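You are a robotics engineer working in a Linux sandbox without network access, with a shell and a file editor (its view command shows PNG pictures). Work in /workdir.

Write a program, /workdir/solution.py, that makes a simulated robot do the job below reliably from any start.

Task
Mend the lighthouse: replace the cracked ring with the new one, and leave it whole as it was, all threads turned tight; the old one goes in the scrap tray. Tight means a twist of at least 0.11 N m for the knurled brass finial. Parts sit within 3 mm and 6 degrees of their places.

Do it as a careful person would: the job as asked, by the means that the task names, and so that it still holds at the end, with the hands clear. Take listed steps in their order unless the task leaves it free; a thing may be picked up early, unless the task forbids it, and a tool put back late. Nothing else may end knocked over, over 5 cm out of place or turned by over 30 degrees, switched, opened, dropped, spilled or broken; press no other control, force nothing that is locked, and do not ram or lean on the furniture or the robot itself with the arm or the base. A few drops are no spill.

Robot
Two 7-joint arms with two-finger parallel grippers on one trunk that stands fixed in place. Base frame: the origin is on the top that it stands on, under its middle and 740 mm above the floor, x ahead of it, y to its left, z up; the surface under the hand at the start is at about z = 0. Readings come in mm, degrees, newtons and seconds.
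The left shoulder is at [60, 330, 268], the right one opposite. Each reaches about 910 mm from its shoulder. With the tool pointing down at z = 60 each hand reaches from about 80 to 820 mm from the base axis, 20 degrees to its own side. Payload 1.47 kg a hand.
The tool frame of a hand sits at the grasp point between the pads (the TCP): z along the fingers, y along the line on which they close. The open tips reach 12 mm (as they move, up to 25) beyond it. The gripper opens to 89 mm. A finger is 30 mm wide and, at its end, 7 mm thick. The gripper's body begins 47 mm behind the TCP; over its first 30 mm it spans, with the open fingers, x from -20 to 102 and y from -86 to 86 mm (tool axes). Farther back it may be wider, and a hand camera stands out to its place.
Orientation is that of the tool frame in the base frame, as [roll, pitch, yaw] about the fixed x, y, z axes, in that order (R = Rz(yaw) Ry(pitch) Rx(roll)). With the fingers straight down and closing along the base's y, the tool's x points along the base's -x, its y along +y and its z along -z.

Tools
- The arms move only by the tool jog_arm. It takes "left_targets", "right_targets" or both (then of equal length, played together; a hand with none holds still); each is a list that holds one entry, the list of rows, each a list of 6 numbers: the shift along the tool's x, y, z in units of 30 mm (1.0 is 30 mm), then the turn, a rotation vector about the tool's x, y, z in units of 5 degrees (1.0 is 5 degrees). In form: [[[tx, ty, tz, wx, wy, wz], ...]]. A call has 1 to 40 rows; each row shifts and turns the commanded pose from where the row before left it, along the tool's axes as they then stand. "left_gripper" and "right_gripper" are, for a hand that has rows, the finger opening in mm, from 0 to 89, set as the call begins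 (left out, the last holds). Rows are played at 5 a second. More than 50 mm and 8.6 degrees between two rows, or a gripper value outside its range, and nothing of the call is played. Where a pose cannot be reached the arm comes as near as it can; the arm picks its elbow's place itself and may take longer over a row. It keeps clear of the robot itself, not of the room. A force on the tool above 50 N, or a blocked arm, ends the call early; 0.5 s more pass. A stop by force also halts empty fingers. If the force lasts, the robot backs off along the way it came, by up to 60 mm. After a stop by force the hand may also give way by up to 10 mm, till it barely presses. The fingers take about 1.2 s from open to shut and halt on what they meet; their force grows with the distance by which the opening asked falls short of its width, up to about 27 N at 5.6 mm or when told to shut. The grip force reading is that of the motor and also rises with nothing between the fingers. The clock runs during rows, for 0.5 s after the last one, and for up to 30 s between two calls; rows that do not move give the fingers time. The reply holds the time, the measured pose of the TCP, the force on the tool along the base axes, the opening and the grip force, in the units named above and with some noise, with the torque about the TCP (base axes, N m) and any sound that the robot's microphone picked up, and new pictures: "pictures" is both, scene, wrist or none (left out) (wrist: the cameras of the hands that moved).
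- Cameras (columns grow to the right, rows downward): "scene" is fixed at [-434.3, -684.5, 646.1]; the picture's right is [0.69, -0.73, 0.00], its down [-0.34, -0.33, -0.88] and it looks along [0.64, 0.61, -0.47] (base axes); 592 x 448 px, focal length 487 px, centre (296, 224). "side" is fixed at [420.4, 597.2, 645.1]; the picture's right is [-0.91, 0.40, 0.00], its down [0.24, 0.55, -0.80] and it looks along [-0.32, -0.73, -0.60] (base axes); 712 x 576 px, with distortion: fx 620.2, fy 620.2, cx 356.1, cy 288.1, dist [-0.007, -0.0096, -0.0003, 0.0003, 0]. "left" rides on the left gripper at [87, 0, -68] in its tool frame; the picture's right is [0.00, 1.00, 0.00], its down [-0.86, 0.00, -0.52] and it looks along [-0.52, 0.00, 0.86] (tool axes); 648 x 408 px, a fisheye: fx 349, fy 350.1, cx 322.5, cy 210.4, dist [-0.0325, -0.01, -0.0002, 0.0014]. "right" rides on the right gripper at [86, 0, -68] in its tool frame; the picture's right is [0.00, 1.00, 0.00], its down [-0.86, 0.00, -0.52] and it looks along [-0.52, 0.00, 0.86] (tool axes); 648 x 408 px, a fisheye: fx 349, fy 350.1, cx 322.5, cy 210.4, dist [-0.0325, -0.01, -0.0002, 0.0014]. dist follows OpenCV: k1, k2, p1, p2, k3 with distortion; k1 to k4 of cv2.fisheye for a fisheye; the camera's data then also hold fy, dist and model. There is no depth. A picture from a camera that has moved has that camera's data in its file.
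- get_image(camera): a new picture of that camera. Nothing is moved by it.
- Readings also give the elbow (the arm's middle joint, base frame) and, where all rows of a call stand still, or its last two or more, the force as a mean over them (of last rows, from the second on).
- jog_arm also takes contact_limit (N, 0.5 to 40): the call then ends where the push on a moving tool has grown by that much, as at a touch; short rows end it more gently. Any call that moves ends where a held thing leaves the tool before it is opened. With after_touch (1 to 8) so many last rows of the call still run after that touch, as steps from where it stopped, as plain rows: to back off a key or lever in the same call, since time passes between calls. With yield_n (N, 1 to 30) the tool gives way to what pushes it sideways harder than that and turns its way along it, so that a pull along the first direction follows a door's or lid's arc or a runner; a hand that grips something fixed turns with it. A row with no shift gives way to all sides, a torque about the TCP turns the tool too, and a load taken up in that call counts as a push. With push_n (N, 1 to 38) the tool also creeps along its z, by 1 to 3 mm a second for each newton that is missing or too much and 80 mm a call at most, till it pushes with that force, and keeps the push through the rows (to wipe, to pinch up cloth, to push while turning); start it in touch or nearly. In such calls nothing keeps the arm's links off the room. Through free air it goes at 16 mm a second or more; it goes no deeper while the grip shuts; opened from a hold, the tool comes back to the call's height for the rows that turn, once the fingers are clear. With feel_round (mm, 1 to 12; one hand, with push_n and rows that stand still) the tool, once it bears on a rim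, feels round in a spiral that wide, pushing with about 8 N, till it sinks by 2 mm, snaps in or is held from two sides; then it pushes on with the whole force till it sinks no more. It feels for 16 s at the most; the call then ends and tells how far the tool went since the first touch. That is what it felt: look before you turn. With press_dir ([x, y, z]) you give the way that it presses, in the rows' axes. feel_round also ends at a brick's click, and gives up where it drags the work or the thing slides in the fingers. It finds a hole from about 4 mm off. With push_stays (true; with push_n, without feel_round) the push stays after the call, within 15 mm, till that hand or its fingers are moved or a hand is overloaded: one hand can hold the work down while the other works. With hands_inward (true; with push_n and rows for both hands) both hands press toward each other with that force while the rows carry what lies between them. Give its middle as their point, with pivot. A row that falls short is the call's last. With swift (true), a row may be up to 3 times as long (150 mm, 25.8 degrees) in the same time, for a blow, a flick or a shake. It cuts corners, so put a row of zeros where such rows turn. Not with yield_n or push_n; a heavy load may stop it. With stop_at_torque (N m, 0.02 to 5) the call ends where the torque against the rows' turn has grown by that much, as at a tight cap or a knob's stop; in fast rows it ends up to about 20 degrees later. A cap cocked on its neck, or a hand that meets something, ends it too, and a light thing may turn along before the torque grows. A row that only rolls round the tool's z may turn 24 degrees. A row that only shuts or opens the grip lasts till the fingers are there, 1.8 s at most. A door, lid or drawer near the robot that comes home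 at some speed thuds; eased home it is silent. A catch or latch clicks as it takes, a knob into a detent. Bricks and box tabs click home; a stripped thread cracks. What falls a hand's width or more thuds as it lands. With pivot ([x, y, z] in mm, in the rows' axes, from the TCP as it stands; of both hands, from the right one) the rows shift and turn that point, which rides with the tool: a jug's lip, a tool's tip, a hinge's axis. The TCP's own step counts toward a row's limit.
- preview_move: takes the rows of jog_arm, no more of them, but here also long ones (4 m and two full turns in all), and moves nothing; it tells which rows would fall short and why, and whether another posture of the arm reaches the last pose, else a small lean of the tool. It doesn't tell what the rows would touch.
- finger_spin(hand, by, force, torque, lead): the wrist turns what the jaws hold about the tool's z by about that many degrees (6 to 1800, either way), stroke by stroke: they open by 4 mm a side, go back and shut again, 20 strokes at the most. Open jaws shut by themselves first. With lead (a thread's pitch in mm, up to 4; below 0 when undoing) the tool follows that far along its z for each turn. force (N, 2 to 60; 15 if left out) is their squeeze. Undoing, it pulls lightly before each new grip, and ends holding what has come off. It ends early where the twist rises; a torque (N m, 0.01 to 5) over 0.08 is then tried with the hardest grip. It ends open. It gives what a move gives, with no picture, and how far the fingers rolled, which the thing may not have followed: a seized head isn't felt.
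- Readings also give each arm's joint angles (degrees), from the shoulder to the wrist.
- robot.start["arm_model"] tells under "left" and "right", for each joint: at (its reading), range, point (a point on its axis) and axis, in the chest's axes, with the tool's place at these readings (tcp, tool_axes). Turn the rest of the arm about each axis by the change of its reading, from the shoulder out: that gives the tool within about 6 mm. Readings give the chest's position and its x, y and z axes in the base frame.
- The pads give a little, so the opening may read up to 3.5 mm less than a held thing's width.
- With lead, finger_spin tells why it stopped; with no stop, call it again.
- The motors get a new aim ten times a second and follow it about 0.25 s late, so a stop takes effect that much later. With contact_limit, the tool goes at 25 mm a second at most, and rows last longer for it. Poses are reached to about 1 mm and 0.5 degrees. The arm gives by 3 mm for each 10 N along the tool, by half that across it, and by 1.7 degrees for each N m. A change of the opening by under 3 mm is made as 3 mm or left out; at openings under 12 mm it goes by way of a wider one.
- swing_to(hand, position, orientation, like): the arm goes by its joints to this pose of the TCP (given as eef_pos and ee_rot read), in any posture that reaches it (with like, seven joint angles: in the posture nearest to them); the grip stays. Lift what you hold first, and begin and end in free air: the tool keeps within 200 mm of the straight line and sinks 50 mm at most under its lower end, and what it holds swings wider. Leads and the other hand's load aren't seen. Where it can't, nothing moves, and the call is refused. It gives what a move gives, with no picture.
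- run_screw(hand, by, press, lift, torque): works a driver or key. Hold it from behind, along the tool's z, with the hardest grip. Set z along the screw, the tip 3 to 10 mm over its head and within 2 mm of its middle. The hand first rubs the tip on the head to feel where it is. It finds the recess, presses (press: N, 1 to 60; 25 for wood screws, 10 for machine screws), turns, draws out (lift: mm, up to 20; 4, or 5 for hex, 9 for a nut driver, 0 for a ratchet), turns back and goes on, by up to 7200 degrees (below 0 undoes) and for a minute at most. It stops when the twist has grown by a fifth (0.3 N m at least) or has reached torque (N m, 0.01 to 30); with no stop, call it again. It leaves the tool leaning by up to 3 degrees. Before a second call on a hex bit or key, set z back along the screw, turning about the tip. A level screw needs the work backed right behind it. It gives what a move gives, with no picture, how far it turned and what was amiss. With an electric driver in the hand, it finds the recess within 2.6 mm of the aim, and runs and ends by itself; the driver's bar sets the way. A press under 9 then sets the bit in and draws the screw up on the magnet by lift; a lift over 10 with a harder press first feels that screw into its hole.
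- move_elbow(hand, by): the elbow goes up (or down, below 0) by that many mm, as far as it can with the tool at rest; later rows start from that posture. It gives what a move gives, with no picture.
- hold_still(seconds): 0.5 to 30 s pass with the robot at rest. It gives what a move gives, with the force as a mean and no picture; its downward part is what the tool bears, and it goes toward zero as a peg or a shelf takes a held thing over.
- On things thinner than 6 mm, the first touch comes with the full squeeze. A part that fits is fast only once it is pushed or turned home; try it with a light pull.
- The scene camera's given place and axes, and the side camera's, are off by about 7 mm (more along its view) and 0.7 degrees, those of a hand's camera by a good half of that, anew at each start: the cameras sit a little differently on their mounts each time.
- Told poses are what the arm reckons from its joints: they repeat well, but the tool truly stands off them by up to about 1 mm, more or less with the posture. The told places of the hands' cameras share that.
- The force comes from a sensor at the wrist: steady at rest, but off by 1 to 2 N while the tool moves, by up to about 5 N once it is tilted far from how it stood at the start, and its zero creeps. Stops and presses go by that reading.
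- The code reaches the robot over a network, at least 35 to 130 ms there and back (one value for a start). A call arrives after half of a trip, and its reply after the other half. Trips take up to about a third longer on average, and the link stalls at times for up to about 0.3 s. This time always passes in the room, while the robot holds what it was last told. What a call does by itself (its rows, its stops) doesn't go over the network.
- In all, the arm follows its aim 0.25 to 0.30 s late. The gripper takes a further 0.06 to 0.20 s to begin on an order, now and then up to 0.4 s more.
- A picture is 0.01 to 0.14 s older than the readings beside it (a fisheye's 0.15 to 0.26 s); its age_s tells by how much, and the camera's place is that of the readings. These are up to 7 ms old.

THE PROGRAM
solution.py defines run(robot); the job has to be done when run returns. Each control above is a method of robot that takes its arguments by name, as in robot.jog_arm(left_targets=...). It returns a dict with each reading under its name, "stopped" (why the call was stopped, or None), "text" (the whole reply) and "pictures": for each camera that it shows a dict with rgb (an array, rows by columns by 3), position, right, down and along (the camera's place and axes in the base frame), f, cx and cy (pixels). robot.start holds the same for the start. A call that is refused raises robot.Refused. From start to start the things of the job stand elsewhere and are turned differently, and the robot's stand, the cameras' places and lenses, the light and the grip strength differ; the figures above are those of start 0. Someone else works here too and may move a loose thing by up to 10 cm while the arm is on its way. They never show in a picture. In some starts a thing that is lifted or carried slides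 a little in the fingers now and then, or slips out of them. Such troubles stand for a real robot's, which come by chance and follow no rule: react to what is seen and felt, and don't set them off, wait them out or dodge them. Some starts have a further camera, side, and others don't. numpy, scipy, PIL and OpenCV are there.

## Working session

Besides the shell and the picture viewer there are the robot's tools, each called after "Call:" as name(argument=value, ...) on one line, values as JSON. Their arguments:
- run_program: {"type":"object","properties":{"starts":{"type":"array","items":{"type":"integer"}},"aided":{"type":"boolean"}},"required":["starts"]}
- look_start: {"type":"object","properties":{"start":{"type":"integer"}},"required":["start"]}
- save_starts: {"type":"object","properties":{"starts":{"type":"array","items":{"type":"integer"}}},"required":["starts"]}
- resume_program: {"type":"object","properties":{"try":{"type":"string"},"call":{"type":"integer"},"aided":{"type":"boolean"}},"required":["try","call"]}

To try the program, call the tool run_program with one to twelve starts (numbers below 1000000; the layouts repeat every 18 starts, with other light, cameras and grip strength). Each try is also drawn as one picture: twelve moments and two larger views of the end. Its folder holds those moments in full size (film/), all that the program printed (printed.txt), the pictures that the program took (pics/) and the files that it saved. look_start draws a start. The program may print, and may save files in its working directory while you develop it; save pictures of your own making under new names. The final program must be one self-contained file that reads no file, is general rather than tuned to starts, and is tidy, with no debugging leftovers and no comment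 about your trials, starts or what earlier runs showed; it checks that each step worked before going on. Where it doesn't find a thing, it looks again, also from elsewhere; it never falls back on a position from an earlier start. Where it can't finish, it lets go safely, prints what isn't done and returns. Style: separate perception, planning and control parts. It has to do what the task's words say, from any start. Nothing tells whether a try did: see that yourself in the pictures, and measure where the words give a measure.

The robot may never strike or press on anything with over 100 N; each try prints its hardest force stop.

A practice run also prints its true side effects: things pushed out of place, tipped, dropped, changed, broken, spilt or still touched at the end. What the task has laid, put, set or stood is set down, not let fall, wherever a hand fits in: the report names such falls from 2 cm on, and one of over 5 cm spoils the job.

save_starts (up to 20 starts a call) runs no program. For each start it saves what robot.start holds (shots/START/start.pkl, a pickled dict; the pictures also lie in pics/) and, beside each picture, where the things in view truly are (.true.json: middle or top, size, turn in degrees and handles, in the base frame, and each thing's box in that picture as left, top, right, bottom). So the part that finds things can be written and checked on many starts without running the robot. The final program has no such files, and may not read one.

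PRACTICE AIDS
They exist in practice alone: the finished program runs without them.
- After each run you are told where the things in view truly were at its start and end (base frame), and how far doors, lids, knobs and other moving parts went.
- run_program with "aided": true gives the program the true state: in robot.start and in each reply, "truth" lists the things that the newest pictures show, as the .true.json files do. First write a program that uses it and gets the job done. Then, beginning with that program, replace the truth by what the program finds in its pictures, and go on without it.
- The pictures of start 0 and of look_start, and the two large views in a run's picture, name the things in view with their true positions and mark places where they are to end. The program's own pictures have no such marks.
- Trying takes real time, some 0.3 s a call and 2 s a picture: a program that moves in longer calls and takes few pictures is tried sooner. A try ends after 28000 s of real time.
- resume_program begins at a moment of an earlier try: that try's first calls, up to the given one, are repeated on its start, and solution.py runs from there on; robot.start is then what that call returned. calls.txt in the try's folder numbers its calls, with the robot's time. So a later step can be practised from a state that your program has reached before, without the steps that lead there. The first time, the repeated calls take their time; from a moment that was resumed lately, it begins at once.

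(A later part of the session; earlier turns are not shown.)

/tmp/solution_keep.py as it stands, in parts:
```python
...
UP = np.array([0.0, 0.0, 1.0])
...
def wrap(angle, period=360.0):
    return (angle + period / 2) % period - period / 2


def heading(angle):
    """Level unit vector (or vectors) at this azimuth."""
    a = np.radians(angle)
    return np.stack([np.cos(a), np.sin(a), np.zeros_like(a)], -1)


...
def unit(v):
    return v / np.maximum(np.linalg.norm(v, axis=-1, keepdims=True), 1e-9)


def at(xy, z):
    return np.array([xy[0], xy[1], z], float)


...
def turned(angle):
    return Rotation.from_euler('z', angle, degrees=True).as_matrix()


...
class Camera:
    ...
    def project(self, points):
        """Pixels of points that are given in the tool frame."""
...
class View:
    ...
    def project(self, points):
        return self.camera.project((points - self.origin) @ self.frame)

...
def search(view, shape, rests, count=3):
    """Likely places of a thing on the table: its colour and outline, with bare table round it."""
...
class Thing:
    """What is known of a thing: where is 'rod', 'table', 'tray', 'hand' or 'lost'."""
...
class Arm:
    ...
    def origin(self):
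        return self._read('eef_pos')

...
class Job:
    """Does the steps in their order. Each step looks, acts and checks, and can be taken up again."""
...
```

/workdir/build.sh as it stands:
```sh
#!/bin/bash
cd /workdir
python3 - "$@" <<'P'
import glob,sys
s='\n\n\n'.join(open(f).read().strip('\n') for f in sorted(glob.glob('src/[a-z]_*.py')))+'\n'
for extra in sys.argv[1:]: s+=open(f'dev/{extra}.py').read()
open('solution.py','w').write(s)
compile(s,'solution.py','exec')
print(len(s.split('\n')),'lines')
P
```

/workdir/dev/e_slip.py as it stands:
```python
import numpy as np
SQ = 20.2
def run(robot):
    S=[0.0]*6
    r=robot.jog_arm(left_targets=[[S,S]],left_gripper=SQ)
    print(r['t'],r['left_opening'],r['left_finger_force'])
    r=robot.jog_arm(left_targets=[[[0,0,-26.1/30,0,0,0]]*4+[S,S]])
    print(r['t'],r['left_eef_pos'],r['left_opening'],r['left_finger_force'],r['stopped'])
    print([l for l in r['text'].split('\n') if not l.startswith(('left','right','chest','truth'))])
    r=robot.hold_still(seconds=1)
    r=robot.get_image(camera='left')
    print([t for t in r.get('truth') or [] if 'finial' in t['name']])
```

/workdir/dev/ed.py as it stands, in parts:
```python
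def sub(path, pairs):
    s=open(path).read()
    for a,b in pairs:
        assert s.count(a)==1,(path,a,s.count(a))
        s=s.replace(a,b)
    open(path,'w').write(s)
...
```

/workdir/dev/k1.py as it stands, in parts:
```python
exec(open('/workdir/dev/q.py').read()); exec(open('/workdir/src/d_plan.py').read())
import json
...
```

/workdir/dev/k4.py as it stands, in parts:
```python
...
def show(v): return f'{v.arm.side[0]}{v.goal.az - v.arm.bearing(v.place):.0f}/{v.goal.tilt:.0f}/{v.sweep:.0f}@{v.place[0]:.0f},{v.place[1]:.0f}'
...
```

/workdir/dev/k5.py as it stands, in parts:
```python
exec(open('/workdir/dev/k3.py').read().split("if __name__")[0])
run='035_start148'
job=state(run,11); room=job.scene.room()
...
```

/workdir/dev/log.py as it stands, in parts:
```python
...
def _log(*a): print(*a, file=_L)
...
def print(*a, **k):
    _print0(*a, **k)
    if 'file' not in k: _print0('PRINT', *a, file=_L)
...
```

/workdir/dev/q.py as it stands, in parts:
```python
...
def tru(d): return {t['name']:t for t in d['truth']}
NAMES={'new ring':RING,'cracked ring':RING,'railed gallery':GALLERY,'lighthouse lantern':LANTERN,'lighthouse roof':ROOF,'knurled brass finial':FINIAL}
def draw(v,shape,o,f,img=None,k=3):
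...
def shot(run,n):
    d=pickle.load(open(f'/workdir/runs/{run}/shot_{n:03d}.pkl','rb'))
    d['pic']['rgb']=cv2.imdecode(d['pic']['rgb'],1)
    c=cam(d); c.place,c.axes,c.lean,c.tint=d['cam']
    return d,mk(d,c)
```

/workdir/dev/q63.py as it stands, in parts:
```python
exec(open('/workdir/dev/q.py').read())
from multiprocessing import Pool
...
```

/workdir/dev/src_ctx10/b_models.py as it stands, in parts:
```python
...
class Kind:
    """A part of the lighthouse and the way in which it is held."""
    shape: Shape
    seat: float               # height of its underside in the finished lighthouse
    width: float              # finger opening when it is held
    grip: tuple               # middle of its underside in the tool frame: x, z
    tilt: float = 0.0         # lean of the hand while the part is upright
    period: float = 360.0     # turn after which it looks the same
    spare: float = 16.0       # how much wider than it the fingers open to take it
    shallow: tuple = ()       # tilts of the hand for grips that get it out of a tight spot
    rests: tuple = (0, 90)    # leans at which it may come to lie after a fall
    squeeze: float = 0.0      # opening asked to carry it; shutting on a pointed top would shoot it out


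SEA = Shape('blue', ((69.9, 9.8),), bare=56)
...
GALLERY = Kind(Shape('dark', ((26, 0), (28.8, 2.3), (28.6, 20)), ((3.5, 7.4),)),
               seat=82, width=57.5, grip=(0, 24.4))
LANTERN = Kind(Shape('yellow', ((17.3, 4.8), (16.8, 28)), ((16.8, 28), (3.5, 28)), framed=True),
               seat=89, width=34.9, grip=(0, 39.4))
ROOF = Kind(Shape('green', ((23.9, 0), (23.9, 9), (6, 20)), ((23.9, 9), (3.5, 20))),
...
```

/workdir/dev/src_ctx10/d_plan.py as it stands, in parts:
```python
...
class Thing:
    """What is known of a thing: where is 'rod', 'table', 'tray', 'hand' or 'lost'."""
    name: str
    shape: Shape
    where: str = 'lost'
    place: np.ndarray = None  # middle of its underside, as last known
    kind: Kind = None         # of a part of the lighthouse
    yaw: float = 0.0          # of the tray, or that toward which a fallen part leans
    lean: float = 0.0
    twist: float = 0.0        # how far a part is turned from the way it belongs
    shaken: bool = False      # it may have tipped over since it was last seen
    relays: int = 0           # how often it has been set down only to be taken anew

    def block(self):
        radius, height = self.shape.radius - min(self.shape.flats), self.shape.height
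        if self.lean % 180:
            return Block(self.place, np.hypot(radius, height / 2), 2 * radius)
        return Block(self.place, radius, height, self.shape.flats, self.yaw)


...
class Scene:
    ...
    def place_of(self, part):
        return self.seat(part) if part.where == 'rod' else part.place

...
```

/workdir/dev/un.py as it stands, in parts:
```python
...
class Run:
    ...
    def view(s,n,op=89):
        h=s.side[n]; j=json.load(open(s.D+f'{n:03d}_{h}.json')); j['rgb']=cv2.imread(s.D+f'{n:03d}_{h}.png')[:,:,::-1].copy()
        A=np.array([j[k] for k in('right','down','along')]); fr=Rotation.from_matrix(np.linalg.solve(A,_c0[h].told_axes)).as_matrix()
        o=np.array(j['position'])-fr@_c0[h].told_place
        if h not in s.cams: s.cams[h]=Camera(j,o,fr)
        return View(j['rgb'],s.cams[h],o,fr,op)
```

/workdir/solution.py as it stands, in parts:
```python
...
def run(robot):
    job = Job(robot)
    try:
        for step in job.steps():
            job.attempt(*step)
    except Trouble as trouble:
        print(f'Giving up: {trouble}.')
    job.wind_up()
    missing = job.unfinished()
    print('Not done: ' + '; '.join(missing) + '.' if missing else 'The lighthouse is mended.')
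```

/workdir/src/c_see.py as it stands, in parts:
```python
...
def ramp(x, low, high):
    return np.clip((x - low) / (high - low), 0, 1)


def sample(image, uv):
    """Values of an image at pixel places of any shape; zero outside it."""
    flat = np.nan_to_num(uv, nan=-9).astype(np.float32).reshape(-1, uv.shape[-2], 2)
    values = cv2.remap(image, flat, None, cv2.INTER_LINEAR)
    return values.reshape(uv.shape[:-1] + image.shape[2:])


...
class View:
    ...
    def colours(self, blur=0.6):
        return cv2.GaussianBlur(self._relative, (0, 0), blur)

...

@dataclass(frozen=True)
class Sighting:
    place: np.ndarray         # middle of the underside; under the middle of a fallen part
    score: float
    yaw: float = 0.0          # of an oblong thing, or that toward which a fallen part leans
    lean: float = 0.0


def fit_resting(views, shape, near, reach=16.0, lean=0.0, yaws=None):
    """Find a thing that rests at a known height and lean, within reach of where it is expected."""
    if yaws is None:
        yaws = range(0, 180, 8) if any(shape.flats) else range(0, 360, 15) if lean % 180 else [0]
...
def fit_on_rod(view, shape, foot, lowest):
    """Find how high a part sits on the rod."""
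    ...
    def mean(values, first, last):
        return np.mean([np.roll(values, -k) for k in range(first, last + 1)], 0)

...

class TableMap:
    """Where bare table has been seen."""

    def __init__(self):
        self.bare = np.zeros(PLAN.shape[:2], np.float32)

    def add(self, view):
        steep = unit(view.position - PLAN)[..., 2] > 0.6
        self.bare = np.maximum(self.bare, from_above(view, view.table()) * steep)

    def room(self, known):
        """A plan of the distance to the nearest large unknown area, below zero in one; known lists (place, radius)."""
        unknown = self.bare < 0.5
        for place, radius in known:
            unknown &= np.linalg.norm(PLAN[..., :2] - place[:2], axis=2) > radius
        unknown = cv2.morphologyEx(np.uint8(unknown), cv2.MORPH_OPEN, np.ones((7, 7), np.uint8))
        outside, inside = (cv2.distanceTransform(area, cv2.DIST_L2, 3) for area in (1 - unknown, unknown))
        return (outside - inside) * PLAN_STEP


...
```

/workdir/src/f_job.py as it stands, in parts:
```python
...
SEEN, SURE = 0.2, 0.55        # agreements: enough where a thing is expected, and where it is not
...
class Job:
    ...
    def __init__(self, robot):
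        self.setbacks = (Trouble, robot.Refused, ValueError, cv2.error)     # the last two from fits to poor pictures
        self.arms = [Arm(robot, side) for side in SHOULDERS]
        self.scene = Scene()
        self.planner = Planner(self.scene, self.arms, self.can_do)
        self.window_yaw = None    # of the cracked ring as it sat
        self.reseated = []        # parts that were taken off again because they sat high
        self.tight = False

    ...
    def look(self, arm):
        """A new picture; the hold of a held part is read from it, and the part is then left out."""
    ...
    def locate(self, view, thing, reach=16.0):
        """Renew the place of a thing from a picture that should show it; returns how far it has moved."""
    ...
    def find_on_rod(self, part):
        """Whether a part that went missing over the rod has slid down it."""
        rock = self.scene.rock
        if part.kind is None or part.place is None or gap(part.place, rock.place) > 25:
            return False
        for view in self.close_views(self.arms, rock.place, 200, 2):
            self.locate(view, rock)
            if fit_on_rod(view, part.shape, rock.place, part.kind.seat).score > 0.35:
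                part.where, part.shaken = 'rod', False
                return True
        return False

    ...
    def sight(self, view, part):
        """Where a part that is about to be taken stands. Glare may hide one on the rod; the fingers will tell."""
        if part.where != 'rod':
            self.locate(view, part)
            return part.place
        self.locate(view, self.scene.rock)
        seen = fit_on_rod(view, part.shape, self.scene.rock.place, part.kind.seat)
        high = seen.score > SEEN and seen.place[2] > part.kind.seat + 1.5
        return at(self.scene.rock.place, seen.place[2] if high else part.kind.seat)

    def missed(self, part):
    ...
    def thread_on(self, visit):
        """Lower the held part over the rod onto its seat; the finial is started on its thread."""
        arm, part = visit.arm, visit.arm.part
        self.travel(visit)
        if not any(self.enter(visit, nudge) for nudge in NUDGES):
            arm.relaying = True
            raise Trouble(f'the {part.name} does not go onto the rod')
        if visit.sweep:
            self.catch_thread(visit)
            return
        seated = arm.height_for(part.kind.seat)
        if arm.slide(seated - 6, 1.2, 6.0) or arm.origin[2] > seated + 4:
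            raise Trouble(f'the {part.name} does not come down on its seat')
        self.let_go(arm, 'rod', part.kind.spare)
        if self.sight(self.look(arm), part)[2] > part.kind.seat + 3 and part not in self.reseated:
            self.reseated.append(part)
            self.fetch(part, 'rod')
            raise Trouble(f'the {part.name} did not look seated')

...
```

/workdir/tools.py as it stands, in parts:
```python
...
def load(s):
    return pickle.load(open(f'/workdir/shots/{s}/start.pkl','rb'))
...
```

```bash
cd /workdir && cat > dev/q65.py <<'P'
exec(open('/workdir/dev/q.py').read())
rows=[]
for run,ns in (('035_start160',range(39,60)),('034_start148',range(38,60)),('035_start148',range(42,60))):
    row=[]
    for n in ns:
        d,v=shot(run,n); t=tru(d).get('lighthouse lantern')
        if not t: continue
        c=np.array(t['centre'])
        if np.linalg.norm(c-v.position)<260 and c[2]<40 and not d['part'] and ('close_views' in d['tag'] or 'take' in d['tag'] and v.origin[2]>80):
            u,w=np.int32(v.project(c))
            if not(0<u<648 and 0<w<408): continue
            im=np.pad(v.rgb,((100,100),(100,100),(0,0)))[w+55:w+145,u+55:u+145]
            im=cv2.resize(im,(160,160),interpolation=cv2.INTER_CUBIC)
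            cv2.putText(im,f"{n} t{t['tilt']}",(2,12),0,0.45,(0,0,255),1); row.append(im)
    rows.append(np.hstack((row+[np.zeros((160,160,3),np.uint8)]*8)[:8]))
cv2.imwrite('/workdir/v/q65.png',np.vstack(rows)[:,:,::-1])
P
python3 dev/q65.py; grep -n "fit yellow.*tilt \(90\|180\)\|PRINT\|onrod yellow.*tilt 1" runs/035_start160/log.txt | cut -c1-150 | head -30
```

```text
84:PRINT DROP ('finial', 'table') -44.800065600572964
87:PRINT Trying again: the finial has left the fingers.
300:PRINT DROP ('lantern', 'rod') -58.10080132406067
303:PRINT Trying again: the lantern has left the fingers.
309:   fit yellow [364.6  62.6   0. ] 0.59 moved 7.1 lean 90 to 350 err [-0.4  0.6 -4. ] tilt 90 yaw 80.0
324:   fit yellow [365.1  62.3   0. ] 0.44 moved 2.9 err [ 0.1  0.3 -4. ] tilt 90 yaw 80.0
325:   fit yellow [369.   61.7   0. ] 0.65 moved 4.7 lean 90 to 171 err [ 4.  -0.3 -4. ] tilt 90 yaw 80.0
345:   fit yellow [365.3  63.3   0. ] 0.80 moved 4.1 lean 90 to 171 err [ 0.3  1.3 -4. ] tilt 90 yaw 80.0
349:   fit yellow [365.3  63.1   0. ] 0.66 moved 0.2 lean 90 to 170 err [ 0.3  1.1 -4. ] tilt 90 yaw 80.0
369:   fit yellow [360.7  49.    0. ] 0.65 moved 5.0 err [-0.3  2.   0. ] tilt 180 yaw 23.0
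370:   fit yellow [362.5  44.1   0. ] 0.75 moved 2.5 lean 90 to 126 err [ 1.5 -2.9  0. ] tilt 180 yaw 23.0
374:   fit yellow [361.2  48.8   0. ] 0.60 moved 1.4 err [0.2 1.8 0. ] tilt 180 yaw 23.0
375:   fit yellow [361.6  47.7   0. ] 0.66 moved 1.6 lean 90 to 164 err [0.6 0.7 0. ] tilt 180 yaw 23.0
387:   fit yellow [361.1  47.7   0. ] 0.75 moved 0.4 err [0.1 0.7 0. ] tilt 180 yaw 23.0
388:   fit yellow [361.6  46.1   0. ] 0.52 moved 1.5 lean 90 to 85 err [ 0.6 -0.9  0. ] tilt 180 yaw 23.0
392:   fit yellow [360.9  47.7   0. ] 0.45 moved 0.2 err [-0.1  0.7  0. ] tilt 180 yaw 23.0
395:   fit yellow [360.6  47.2   0. ] 0.76 moved 0.7 err [-0.4  0.2  0. ] tilt 180 yaw 23.0
418:   onrod yellow [240.5 -48.7  88.9] 0.75 err [ 0.5  0.3 -0.1] tilt 180 yaw 61.0
472:   fit yellow [383.   88.7   0. ] 0.84 moved 1.2 err [-0.   1.7 -1. ] tilt 90 yaw 173.0
473:   fit yellow [383.2  88.    0. ] 0.92 moved 0.8 lean 90 to 264 err [ 0.2  1.  -1. ] tilt 90 yaw 173.0
474:   fit yellow [383.5  88.7   0. ] 0.86 moved 0.8 lean 144 to 293 err [ 0.5  1.7 -1. ] tilt 90 yaw 173.0
475:   fit yellow [182.8 -65.6   0. ] 0.67 moved 8.8 lean 144 to 21 err [-200.2 -152.6   -1. ] tilt 90 yaw 173.0
479:   fit yellow [383.6  89.1   0. ] 0.87 moved 1.1 err [ 0.6  2.1 -1. ] tilt 90 yaw 173.0
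480:   fit yellow [383.7  88.4   0. ] 0.94 moved 0.5 lean 90 to 266 err [ 0.7  1.4 -1. ] tilt 90 yaw 173.0
481:   fit yellow [383.8  88.3   0. ] 0.89 moved 0.4 lean 144 to 274 err [ 0.8  1.3 -1. ] tilt 90 yaw 173.0
492:   fit yellow [382.2  90.3   0. ] 0.69 moved 2.4 err [-0.8  3.3 -1. ] tilt 90 yaw 173.0
493:   fit yellow [383.   87.6   0. ] 0.90 moved 1.0 lean 90 to 263 err [-0.   0.6 -1. ] tilt 90 yaw 173.0
494:   fit yellow [383.8  90.7   0. ] 0.74 moved 2.3 lean 144 to 57 err [ 0.8  3.7 -1. ] tilt 90 yaw 173.0
498:   fit yellow [383.4  87.2   0. ] 0.95 moved 0.6 lean 90 to 263 err [ 0.4  0.2 -1. ] tilt 90 yaw 173.0
501:   fit yellow [383.5  88.4   0. ] 0.93 moved 1.2 lean 90 to 263 err [ 0.5  1.4 -1. ] tilt 90 yaw 173.0
```

View /workdir/v/q65.png

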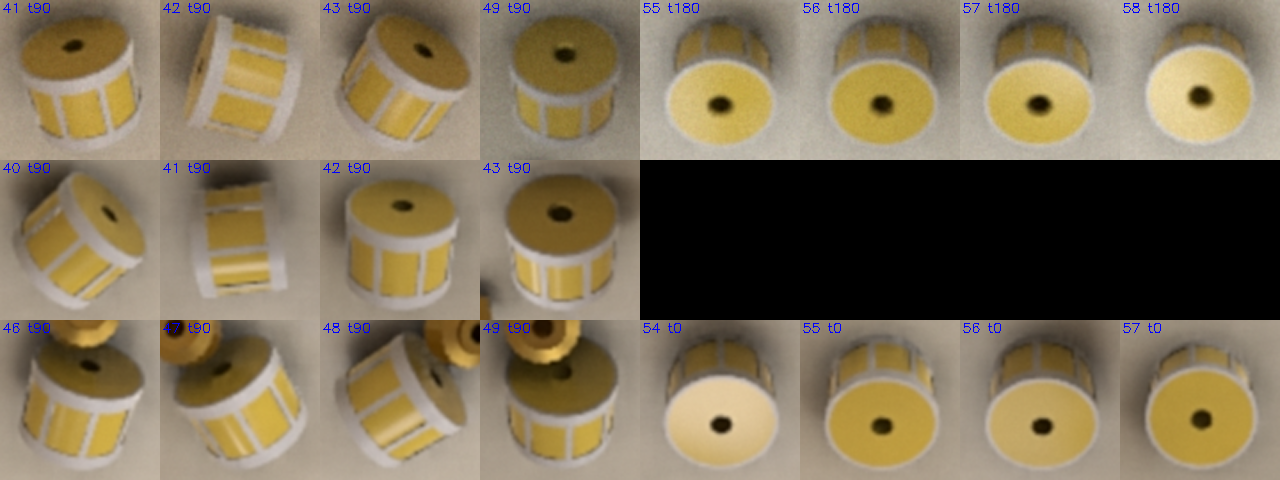

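```bash
cd /workdir && python3 - <<'P'
import pickle,numpy as np
E=pickle.load(open('dev/bars.pkl','rb'))
for name in ('railed gallery','lighthouse lantern'):
    y=[(round((e[4]+90+180)%360-180),e[0]) for e in E if e[2]==name and 'thread_on' in e[5]]
    v=np.array([a for a,_ in y]); print(name,len(v),np.unique(v[abs(v)<=6],return_counts=True),[x for x in y if abs(x[0])>6])
P
cat > /tmp/ed1.py <<'P'
exec(open('/workdir/dev/ed.py').read())
sub('/workdir/src/b_models.py',[
('''@dataclass(frozen=True)
class Kind:''','''@dataclass(frozen=True)
class Bars:
    """Upright bars, evenly spaced round a part, that show how it is turned."""
    count: int
    radius: float
    heights: tuple
    side: int                 # they stand out on the side toward the camera (1) or on the far side (-1)


@dataclass(frozen=True)
class Kind:'''),
('''would shoot it out
''','''would shoot it out
    bars: Bars = None
'''),
("seat=82, width=57.5, grip=(0, 24.4))","seat=82, width=57.5, grip=(0, 24.4), bars=Bars(24, 28.1, (11, 12, 16, 17), -1))"),
("seat=89, width=34.9, grip=(0, 39.4))","seat=89, width=34.9, grip=(0, 39.4), bars=Bars(8, 17.5, (12, 14, 16, 18, 20), 1))"),
])
sub('/workdir/src/c_see.py',[
('''class TableMap:''','''def bar_yaw(view, bars, place):
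    """The yaw of one of the bars round an upright part, or None where they do not show."""
    angle = np.arange(360.0)
    uv = view.project(place + bars.radius * heading(angle) + np.array(bars.heights)[:, None, None] * UP)
    facing = bars.side * heading(angle) @ unit(at(view.position - place, 0))
    weight = ramp(facing, 0.3, 0.9) * (sample(view.clear, uv).min(0) > 0.99)
    if weight.sum() < 40:
        return None
    blue = np.log(sample(view.colours(), uv)[..., 2] + 0.04).mean(0)
    blue -= np.average(blue, weights=weight)
    wave = np.average(blue * np.exp(1j * bars.count * np.radians(angle)), weights=weight)
    return np.degrees(np.angle(wave)) / bars.count if abs(wave) > 0.02 else None


class TableMap:'''),
])
sub('/workdir/src/d_plan.py',[
('''    shaken: bool = False ''','''    bars_due: float = None    # the yaw of its bars as it belongs
    shaken: bool = False '''),
('''    def block(self):
''','''    def note_bars(self, yaw):
        """Correct the twist by the yaw at which the bars were seen, where that is clearly another."""
        if self.bars_due is None:
            self.bars_due = yaw - self.twist
        off = wrap(yaw - self.twist - self.bars_due, 360 / self.kind.bars.count)
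        self.twist += off if abs(off) > 4 else 0

    def block(self):
'''),
])
sub('/workdir/src/f_job.py',[
('''        if part.where != 'rod':
            self.locate(view, part)
            return part.place
        self.locate(view, self.scene.rock)
        seen = fit_on_rod(view, part.shape, self.scene.rock.place, part.kind.seat)
        high = seen.score > SEEN and seen.place[2] > part.kind.seat + 1.5
        return at(self.scene.rock.place, seen.place[2] if high else part.kind.seat)
''','''        self.locate(view, self.scene.rock if part.where == 'rod' else part)
        place = self.scene.place_of(part)
        if part.where == 'rod':
            seen = fit_on_rod(view, part.shape, self.scene.rock.place, part.kind.seat)
            if seen.score > SEEN and seen.place[2] > part.kind.seat + 1.5:
                place = at(place, seen.place[2])
        yaw = bar_yaw(view, part.kind.bars, place) if part.kind.bars and not part.lean else None
        if yaw is not None:
            part.note_bars(yaw)
        return place
'''),
('''        if self.sight(self.look(arm), part)[2] > part.kind.seat + 3 and part not in self.reseated:
''','''        high = self.sight(self.look(arm), part)[2] > part.kind.seat + 3
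        if (high or abs(wrap(part.twist, part.kind.period)) > 5.5) and part not in self.reseated:
'''),
("because they sat high","because they sat high or askew"),
])
P
python3 /tmp/ed1.py && ./build.sh log && awk 'length>120' src/*.py
```

```text
railed gallery 91 (array([-5, -3, -2, -1,  0,  1,  3,  4,  5]), array([ 1,  2,  1,  5, 49,  9,  3,  3,  4])) [(135, '026_start10'), (135, '026_start2'), (135, '027_start110'), (129, '029_start110'), (135, '029_start118'), (137, '029_start128'), (136, '030_start136'), (135, '030_start146'), (129, '033_start146'), (7, '033_start151'), (135, '034_start154'), (134, '036_start164'), (134, '036_start172'), (135, '040_start164')]
lighthouse lantern 88 (array([-5, -3, -1,  0,  1,  2,  3,  4,  5,  6]), array([ 1,  2,  7, 29, 18,  4,  3,  3,  1,  2])) [(135, '026_start10'), (135, '026_start2'), (129, '027_start110'), (137, '029_start110'), (135, '029_start118'), (136, '029_start128'), (135, '030_start136'), (135, '030_start146'), (10, '033_start145'), (134, '033_start146'), (7, '033_start151'), (7, '034_start151'), (22, '034_start153'), (135, '034_start154'), (8, '034_start157'), (135, '036_start164'), (135, '036_start172'), (136, '040_start164')]
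2123 lines
```

```bash
cd /workdir && cat > dev/turn.py <<'P'

# ---------------- dev: spoil the known twist on purpose ----------------
import os, re
_START = int(re.search(r'start(\d+)', os.getcwd()).group(1))
_ERR = {'lantern': 17.0, 'gallery': -7.0}
_nb0 = Thing.note_bars
def _nb(self, yaw):
    t = self.twist; _nb0(self, yaw)
    _log('   bars', self.name, f'seen {yaw:.1f} due {self.bars_due:.1f} twist {t:.1f} -> {self.twist:.1f}')
Thing.note_bars = _nb
_deliver1 = Job.deliver
def _deliver(self, arm, where):
    part = arm.part
    if _START == 190 and where == 'rod' and part.name in _ERR: part.twist += _ERR.pop(part.name)
    _deliver1(self, arm, where)
    if _START == 189 and where == 'table' and part.name in _ERR: part.twist += _ERR.pop(part.name)
Job.deliver = _deliver
P
./build.sh log turn
```

```text
2140 lines
```

Call:
run_program(starts=[189,190,202,208], aided=true)

```text
start 189: the program ran to its end; ended at 816 s after 438 calls; force stops 0; side effects: none; picture: runs/051_start189/film.png
truly, at the start (base frame, mm): new ring middle [124.0, 21.0, 15.0], turned 125.0 degrees; railed gallery middle [190.0, -100.0, 92.0], turned -90.0 degrees; lighthouse lantern middle [190.0, -100.0, 103.0], turned -90.0 degrees; lighthouse roof middle [190.0, -100.0, 127.0], turned -90.0 degrees; knurled brass finial middle [190.0, -100.0, 148.0], turned -90.0 degrees; cracked ring middle [190.0, -100.0, 67.0], turned -90.0 degrees; mayak scrap top [250.0, 236.0, 4.0], turned -119.0 degrees; leaflet middle [456.0, -409.0, 133.0], turned -104.0 degrees; scrap tray middle [250.0, 236.0, 13.0], turned -119.0 degrees; lighthouse rock middle [190.0, -100.0, 73.0], turned -90.0 degrees; glue bottle middle [595.0, 300.0, 60.0], turned -90.0 degrees
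truly, at the end (base frame, mm): new ring middle [191.0, -100.0, 67.0], turned -90.0 degrees; railed gallery middle [190.0, -100.0, 92.0], turned -90.0 degrees; lighthouse lantern middle [190.0, -100.0, 103.0], turned -88.0 degrees; lighthouse roof middle [190.0, -100.0, 127.0], turned -85.0 degrees; knurled brass finial middle [190.0, -100.0, 148.0], turned 51.0 degrees; cracked ring middle [250.0, 236.0, 19.0], turned 53.0 degrees; mayak scrap top [250.0, 236.0, 4.0], turned -119.0 degrees; leaflet middle [456.0, -409.0, 133.0], turned -104.0 degrees; glue bottle middle [595.0, 300.0, 60.0], turned -90.0 degrees; paint pot middle [585.0, 400.0, 26.0], turned -60.0 degrees; scrap tray middle [250.0, 236.0, 13.0], turned -119.0 degrees
Trying again: the finial has left the fingers.
The finial bore a twist of 0.15 N m.
The lighthouse is mended.
calls 438 pics 59 real 878

start 190: the program ran to its end; ended at 945 s after 499 calls; force stops 0; side effects: none; picture: runs/051_start190/film.png
truly, at the start (base frame, mm): new ring middle [244.0, 142.0, 15.0], turned 5.0 degrees; railed gallery middle [290.0, 276.0, 92.0], turned 45.0 degrees; lighthouse lantern middle [290.0, 276.0, 103.0], turned 45.0 degrees; lighthouse roof middle [290.0, 276.0, 127.0], turned 45.0 degrees; knurled brass finial middle [290.0, 276.0, 148.0], turned 45.0 degrees; cracked ring middle [290.0, 276.0, 67.0], turned 45.0 degrees; mayak scrap top [70.0, 156.0, 4.0], turned 27.0 degrees; leaflet middle [381.0, 675.0, 133.0], turned 60.0 degrees; lighthouse rock middle [290.0, 276.0, 73.0], turned 45.0 degrees
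truly, at the end (base frame, mm): new ring middle [290.0, 276.0, 67.0], turned 46.0 degrees; railed gallery middle [290.0, 277.0, 92.0], turned 45.0 degrees; lighthouse lantern middle [291.0, 276.0, 103.0], turned 44.0 degrees; lighthouse roof middle [291.0, 276.0, 127.0], turned 45.0 degrees; knurled brass finial middle [290.0, 276.0, 148.0], turned -142.0 degrees; cracked ring middle [70.0, 156.0, 19.0], turned -109.0 degrees; mayak scrap top [70.0, 156.0, 4.0], turned 27.0 degrees; leaflet middle [381.0, 675.0, 133.0], turned 60.0 degrees
Trying again: the gallery did not look seated.
Trying again: the lantern did not look seated.
The finial bore a twist of 0.15 N m.
The lighthouse is mended.
calls 499 pics 61 real 1061

start 202: the program ran to its end; ended at 713 s after 365 calls; force stops 0; side effects: none; picture: runs/051_start202/film.png
truly, at the start (base frame, mm): new ring middle [293.0, 54.0, 15.0], turned -179.0 degrees; railed gallery middle [240.0, -50.0, 92.0], turned -90.0 degrees; lighthouse lantern middle [240.0, -50.0, 103.0], turned -90.0 degrees; lighthouse roof middle [240.0, -50.0, 127.0], turned -90.0 degrees; knurled brass finial middle [240.0, -50.0, 148.0], turned -90.0 degrees; cracked ring middle [240.0, -50.0, 67.0], turned -90.0 degrees; mayak scrap top [154.0, 159.0, 4.0], turned -113.0 degrees; leaflet middle [508.0, -346.0, 133.0], turned -77.0 degrees; lighthouse rock middle [240.0, -50.0, 73.0], turned -90.0 degrees; scrap tray middle [154.0, 159.0, 13.0], turned -113.0 degrees
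truly, at the end (base frame, mm): new ring middle [240.0, -50.0, 67.0], turned 180.0 degrees; railed gallery middle [240.0, -50.0, 92.0], turned -94.0 degrees; lighthouse lantern middle [240.0, -51.0, 103.0], turned -90.0 degrees; lighthouse roof middle [240.0, -51.0, 127.0], turned -90.0 degrees; knurled brass finial middle [240.0, -50.0, 148.0], turned 84.0 degrees; cracked ring middle [154.0, 158.0, 19.0], turned -175.0 degrees; mayak scrap top [154.0, 159.0, 4.0], turned -113.0 degrees; leaflet middle [508.0, -346.0, 133.0], turned -77.0 degrees; glue bottle middle [645.0, 350.0, 60.0], turned -90.0 degrees
The finial bore a twist of 0.15 N m.
The lighthouse is mended.
calls 365 pics 47 real 780

start 208: the program ran to its end; ended at 1237 s after 653 calls; force stops 0; side effects: none; picture: runs/051_start208/film.png
truly, at the start (base frame, mm): new ring middle [244.0, 142.0, 15.0], turned 5.0 degrees; railed gallery middle [290.0, 276.0, 92.0], turned 45.0 degrees; lighthouse lantern middle [290.0, 276.0, 103.0], turned 45.0 degrees; lighthouse roof middle [290.0, 276.0, 127.0], turned 45.0 degrees; knurled brass finial middle [290.0, 276.0, 148.0], turned 45.0 degrees; cracked ring middle [290.0, 276.0, 67.0], turned 45.0 degrees; mayak scrap top [70.0, 156.0, 4.0], turned 27.0 degrees; leaflet middle [381.0, 675.0, 133.0], turned 60.0 degrees; lighthouse rock middle [290.0, 276.0, 73.0], turned 45.0 degrees
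truly, at the end (base frame, mm): new ring middle [291.0, 276.0, 67.0], turned 46.0 degrees; railed gallery middle [291.0, 276.0, 92.0], turned 42.0 degrees; lighthouse lantern middle [291.0, 276.0, 103.0], turned 40.0 degrees; lighthouse roof middle [291.0, 276.0, 127.0], turned 45.0 degrees; knurled brass finial middle [291.0, 276.0, 148.0], turned 19.0 degrees; cracked ring middle [71.0, 157.0, 19.0], turned -77.0 degrees; mayak scrap top [70.0, 156.0, 4.0], turned 27.0 degrees; leaflet middle [381.0, 675.0, 133.0], turned 60.0 degrees
Trying again: the finial has left the fingers.
Trying again: the finial has left the fingers.
The finial bore a twist of 0.125 N m.
The lighthouse is mended.
calls 653 pics 97 real 1280
```

```bash
cd /workdir && ./build.sh && for R in $(ls runs | tail -4); do echo $R; grep "bars\|PRINT" runs/$R/log.txt | cut -c1-110; done
```

```text
2021 lines
051_start189
   bars lantern seen 0.9 due 0.9 twist 0.0 -> 0.0
   bars gallery seen 7.1 due 7.1 twist 0.0 -> 0.0
   bars gallery seen -2.9 due 7.1 twist 12.7 -> 20.1
   bars gallery seen 7.2 due 7.1 twist -0.0 -> -0.0
   bars lantern seen -1.5 due 0.9 twist 61.9 -> 42.7
   bars lantern seen 0.9 due 0.9 twist 0.2 -> 0.2
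PRINT Trying again: the finial has left the fingers.
PRINT The finial bore a twist of 0.15 N m.
PRINT The lighthouse is mended.
PRINT calls 438 pics 59 real 878
051_start190
   bars lantern seen -0.9 due -0.9 twist 0.0 -> 0.0
   bars gallery seen -7.0 due -7.0 twist 0.0 -> 0.0
   bars gallery seen 5.8 due -7.0 twist -16.1 -> -16.1
   bars gallery seen -0.2 due -7.0 twist 0.2 -> 6.8
   bars gallery seen -1.0 due -7.0 twist 6.8 -> 6.8
PRINT Trying again: the gallery did not look seated.
   bars gallery seen 6.2 due -7.0 twist 0.0 -> 0.0
   bars lantern seen 1.4 due -0.9 twist 2.1 -> 2.1
   bars lantern seen -17.1 due -0.9 twist -0.3 -> -16.3
   bars lantern seen -18.2 due -0.9 twist -16.3 -> -16.3
PRINT Trying again: the lantern did not look seated.
   bars lantern seen -2.3 due -0.9 twist 0.0 -> 0.0
PRINT The finial bore a twist of 0.15 N m.
PRINT The lighthouse is mended.
PRINT calls 499 pics 61 real 1061
051_start202
   bars lantern seen -0.0 due -0.0 twist 0.0 -> 0.0
   bars gallery seen 7.1 due 7.1 twist 0.0 -> 0.0
   bars gallery seen 4.7 due 7.1 twist 61.3 -> 61.3
   bars gallery seen 3.2 due 7.1 twist -0.2 -> -0.2
   bars lantern seen -4.5 due -0.0 twist 41.3 -> 41.3
   bars lantern seen -3.7 due -0.0 twist 0.0 -> 0.0
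PRINT The finial bore a twist of 0.15 N m.
PRINT The lighthouse is mended.
PRINT calls 365 pics 47 real 780
051_start208
PRINT Trying again: the finial has left the fingers.
   bars lantern seen -0.8 due -0.8 twist 0.0 -> 0.0
   bars gallery seen -6.9 due -6.9 twist 0.0 -> 0.0
   bars gallery seen 4.4 due -6.9 twist -15.7 -> -15.7
   bars gallery seen 5.7 due -6.9 twist 0.1 -> 0.1
   bars lantern seen -14.9 due -0.8 twist -15.7 -> -15.7
   bars lantern seen -5.8 due -0.8 twist -0.1 -> -5.1
PRINT Trying again: the finial has left the fingers.
PRINT The finial bore a twist of 0.125 N m.
PRINT The lighthouse is mended.
PRINT calls 653 pics 97 real 1280
```

```bash
cd /workdir && cmp <(cat solution.py) <(./build.sh >/dev/null; cat solution.py) && python3 - <<'P'
import glob,re,collections
tot=collections.Counter(); runs=collections.Counter()
for r in sorted(glob.glob('runs/0[2-5]*')):
    k=int(r[5:8])
    try: src=open(r+'/solution.py').read(); pr=open(r+'/printed.txt').read()
    except Exception: continue
    if k<23 or '_DROPS' in src or 'def run(robot):\n    job' not in src or "RESUME = ('" in src: continue
    m=re.search(r'rests=\(0, 90, 144\)(?:, squeeze=([\d.]+))?',src); sq=m and m.group(1)
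    runs[sq]+=1
    for p in re.findall(r'the ([a-z ]+) has left the fingers',pr): tot[sq,p]+=1
print(runs); print(sorted(tot.items(),key=str))
P
grep -B3 "PRINT Trying again: the finial has left" runs/051_start189/log.txt runs/051_start208/log.txt -h | sed -e 's/ J \[[^]]*\]//' -e 's/ E \[[^]]*\]//' | cut -c1-210
```

```text
Counter({'20.2': 65, None: 60})
[(('20.2', 'cracked ring'), 2), (('20.2', 'finial'), 10), (('20.2', 'new ring'), 3), (('20.2', 'roof'), 1), ((None, 'cracked ring'), 4), ((None, 'finial'), 2), ((None, 'gallery'), 1), ((None, 'new ring'), 4)]
   fit yellow [328.9  40.3   0. ] 0.84 moved 0.2 err [-1.1 -0.7  0. ] tilt 0 yaw 27.0
337 596.9 l set_fingers<shut_on<take [329.6, 40.3, 27.8] [180.0, 0.0, -47.1] F [-0.8, -0.2, 0.6] T 0.0 op 22.8 17.7 
338 598.6 l go<come_out [329.8, 40.9, 132.7] [-179.9, 0.0, -47.0] F [-0.6, -0.5, 0.6] T 0.0 op 20.1 0.0 stopped in row 6 (left hand): the held thing left the tool; the comman heard: thud
PRINT Trying again: the finial has left the fingers.
--
74 173.4 r feel<slide [289.7, 275.5, 198.0] [-180.0, 0.2, 159.4] F [-0.1, 0.1, -0.5] T 0.0 op 22.8 17.3 
   plan best<park<deliver 150 0.1s ['r [250.  -4.] roll 0 tilt 0 sw 0.0 c 3.2+0.0'] 0
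76 176.0 r go<travel [284.5, 165.3, 172.7] [180.0, 0.0, 120.8] F [-0.2, 0.1, -0.3] T -0.01 op 19.6 0.0 stopped in row 6 (right hand): the held thing left the tool; the comma heard: thud
PRINT Trying again: the finial has left the fingers.
--
546 971.9 l go<come_out [359.7, 94.6, 132.3] [179.9, 15.0, 21.7] F [0.7, -0.2, -0.7] T -0.02 op 22.8 16.4 
   plan best<park<deliver 73 0.2s ['l [390. 116.] roll 60 tilt -60 sw 0.0 c 3.5+0.0'] 0
548 975.3 l go<travel [296.8, 68.3, 76.8] [179.6, -57.2, 27.1] F [0.9, -0.4, -0.2] T 0.09 op 20.4 0.0 stopped in row 11 (left hand): the held thing left the tool; the comma
PRINT Trying again: the finial has left the fingers.
```

```bash
cd /workdir && python3 - <<'P'
import glob,re,os
for r in sorted(glob.glob('runs/0[2-5]*')):
    k=int(r[5:8])
    try: src=open(r+'/solution.py').read(); pr=open(r+'/printed.txt').read()
    except Exception: continue
    if k<23 or '_DROPS' in src or 'def run(robot):\n    job' not in src or "RESUME = ('" in src: continue
    m=re.search(r'rests=\(0, 90, 144\)(?:, squeeze=([\d.]+))?',src); sq=m and m.group(1)
    if 'finial has left' in pr or 'roof has left' in pr:
        print(r[5:],sq,[l[14:45] for l in pr.split('\n') if 'left the' in l],[l[:40] for l in pr.split('\n') if 'mended' in l or 'Not done' in l])
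        if os.path.exists(r+'/log.txt'):
            L=open(r+'/log.txt').read().split('\n')
            for i,l in enumerate(L):
                if 'finial has left' in l or 'roof has left' in l:
                    p=[x for x in L[:i] if re.match(r'\d+ [\d.]+ [lr] ',x)][-1]
                    nxt=next((x for x in L[i:] if x.startswith('   fit') and ('yellow' in x or 'green' in x) and re.search(r'err \[ ?-?\d\.',x)),'')
                    print('     ',re.sub(r' F .*? op',' op',p)[:105],'|',nxt[3:34],nxt[-22:])
P
sed -e 's/^SQ = .*/SQ = 0.0/' dev/e_slip.py > solution.py
```

```text
026_start1 None ['the cracked ring has left the f', 'the finial has left the fingers'] ['Not done: the finial is not on the light']
      404 664.6 l go<come_out [290.6, 60.7, 132.1] [-180.0, -0.4, -49.2] op 0.0 15.4 J [30, -14, 19, 148, 6, 45 |  
027_start110 None ['the finial has left the fingers'] ['Not done: the finial is not on the light']
      359 596.6 r go<come_out [279.0, -46.3, 133.2] [179.7, 0.2, 52.4] op 0.0 11.7 J [33, -13, 19, 147, 6, 45,  |  
036_start166 20.2 ['the finial has left the fingers'] ['The lighthouse is mended.']
      76 170.1 l feel<slide [240.5, -48.7, 198.4] [179.8, -0.4, 25.0] op 19.9 0.0 J [24, -9, 38, 130, 6, 57, 84 | fit yellow [440.6  30.7   0. ]  0. ] tilt 0 yaw -110.0
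038_start185 20.2 ['the finial has left the fingers'] ['The lighthouse is mended.']
040_start185 20.2 ['the finial has left the fingers'] ['Not done: the finial is not on the light']
      323 572.0 l go<come_out [389.6, -18.4, 132.1] [179.9, 0.1, -47.0] op 20.5 0.0 J [39, 9, 7, 122, -1, 48, 0 | fit yellow [ 337.2 -111.6    0. 0. ] tilt 100 yaw 70.0
044_start204 20.2 ['the finial has left the fingers'] ['The lighthouse is mended.']
044_start205 20.2 ['the finial has left the fingers'] ['The lighthouse is mended.']
044_start210 20.2 ['the finial has left the fingers'] ['The lighthouse is mended.']
044_start211 20.2 ['the finial has left the fingers'] ['Not done: the finial is not on the light']
049_start204 20.2 ['the roof has left the fingers.'] []
      110 233.1 l feel<go_in [198.9, 30.7, 81.8] [179.9, 0.2, -65.0] op 44.9 0.1 J [43, -11, 22, 156, 8, 35, -6 | fit green [198.9  31.4   0. ] 0 0. ] tilt 0 yaw -175.0
051_start189 20.2 ['the finial has left the fingers'] ['The lighthouse is mended.']
      338 598.6 l go<come_out [329.8, 40.9, 132.7] [-179.9, 0.0, -47.0] op 20.1 0.0 J [46, -6, 0, 140, 0, 45, 0 | fit yellow [327.1  38.1   0. ]  1 0. ] tilt 0 yaw 33.0
051_start208 20.2 ['the finial has left the fingers', 'the finial has left the fingers'] ['The lighthouse is mended.']
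      76 176.0 r go<travel [284.5, 165.3, 172.7] [180.0, 0.0, 120.8] op 19.6 0.0 J [50, 17, 17, 104, -5, 58, -5 | fit yellow [276.1 167.4   0. ]  2. ] tilt 143 yaw 59.0
      548 975.3 l go<travel [296.8, 68.3, 76.8] [179.6, -57.2, 27.1] op 20.4 0.0 J [57, 10, 20, 145, -65, 68, 1 | fit yellow [296.7  69.2   0. ]   0. ] tilt 0 yaw -55.0
```

Call:
resume_program(try="040_start185", call=321, aided=true)

```text
start 185: the program ran to its end; ended at 574 s after 4 calls; force stops 0; side effects: none; picture: runs/052_start185/film.png
truly, at the start (base frame, mm): new ring middle [246.0, 26.0, 15.0], turned 131.0 degrees; railed gallery middle [190.0, -100.0, 92.0], turned -90.0 degrees; lighthouse lantern middle [190.0, -100.0, 103.0], turned -90.0 degrees; lighthouse roof middle [190.0, -100.0, 127.0], turned -90.0 degrees; knurled brass finial middle [190.0, -100.0, 148.0], turned -90.0 degrees; cracked ring middle [190.0, -100.0, 67.0], turned -90.0 degrees; mayak scrap top [206.0, 245.0, 4.0], turned -118.0 degrees; leaflet middle [467.0, -394.0, 133.0], turned -90.0 degrees; lighthouse rock middle [190.0, -100.0, 73.0], turned -90.0 degrees; scrap tray middle [206.0, 245.0, 13.0], turned -118.0 degrees
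truly, at the end (base frame, mm): new ring middle [189.0, -101.0, 67.0], turned 90.0 degrees; railed gallery middle [190.0, -101.0, 92.0], turned -90.0 degrees; lighthouse lantern middle [190.0, -101.0, 103.0], turned -90.0 degrees; lighthouse roof middle [191.0, -100.0, 127.0], turned -88.0 degrees; knurled brass finial middle [456.0, 16.0, -18.0], turned 11.0 degrees; cracked ring middle [206.0, 245.0, 19.0], turned -174.0 degrees; mayak scrap top [206.0, 245.0, 4.0], turned -118.0 degrees; lighthouse rock middle [190.0, -100.0, 73.0], turned -90.0 degrees; leaflet middle [467.0, -394.0, 133.0], turned -90.0 degrees; scrap tray middle [206.0, 245.0, 13.0], turned -118.0 degrees; glue bottle middle [595.0, 300.0, 60.0], turned -90.0 degrees
570.8 22.7 27.9
572.4 [389.3, -19.1, 133.1] 0.0 12.3 stopped in row 6 (left hand): the held thing left the tool; the commanded pose is now the measured one
['t: 572.4', 'stopped in row 6 (left hand): the held thing left the tool; the commanded pose is now the measured one']
[{'name': 'knurled brass finial', 'centre': [456.0, 16.0, -18.0], 'size': [23.0, 23.0, 22.0], 'yaw': 11.0, 'tilt': 180, 'foot_top_z': [-29.0, -7.0]}]
```

```bash
cd /workdir && ./build.sh
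```

```text
2021 lines
```

```bash
cd /workdir && ./build.sh && cp solution.py dev/final_v3.py && rm -rf dev/src_ctx11 && cp -r src dev/src_ctx11 && (python3 -m pyflakes solution.py 2>&1 | head) ; grep -n "truth\|open(\|pickle\|start[0-9]" solution.py; awk 'length>120' solution.py | wc -l
```

```text
2021 lines
python3.13: No module named pyflakes
0
```

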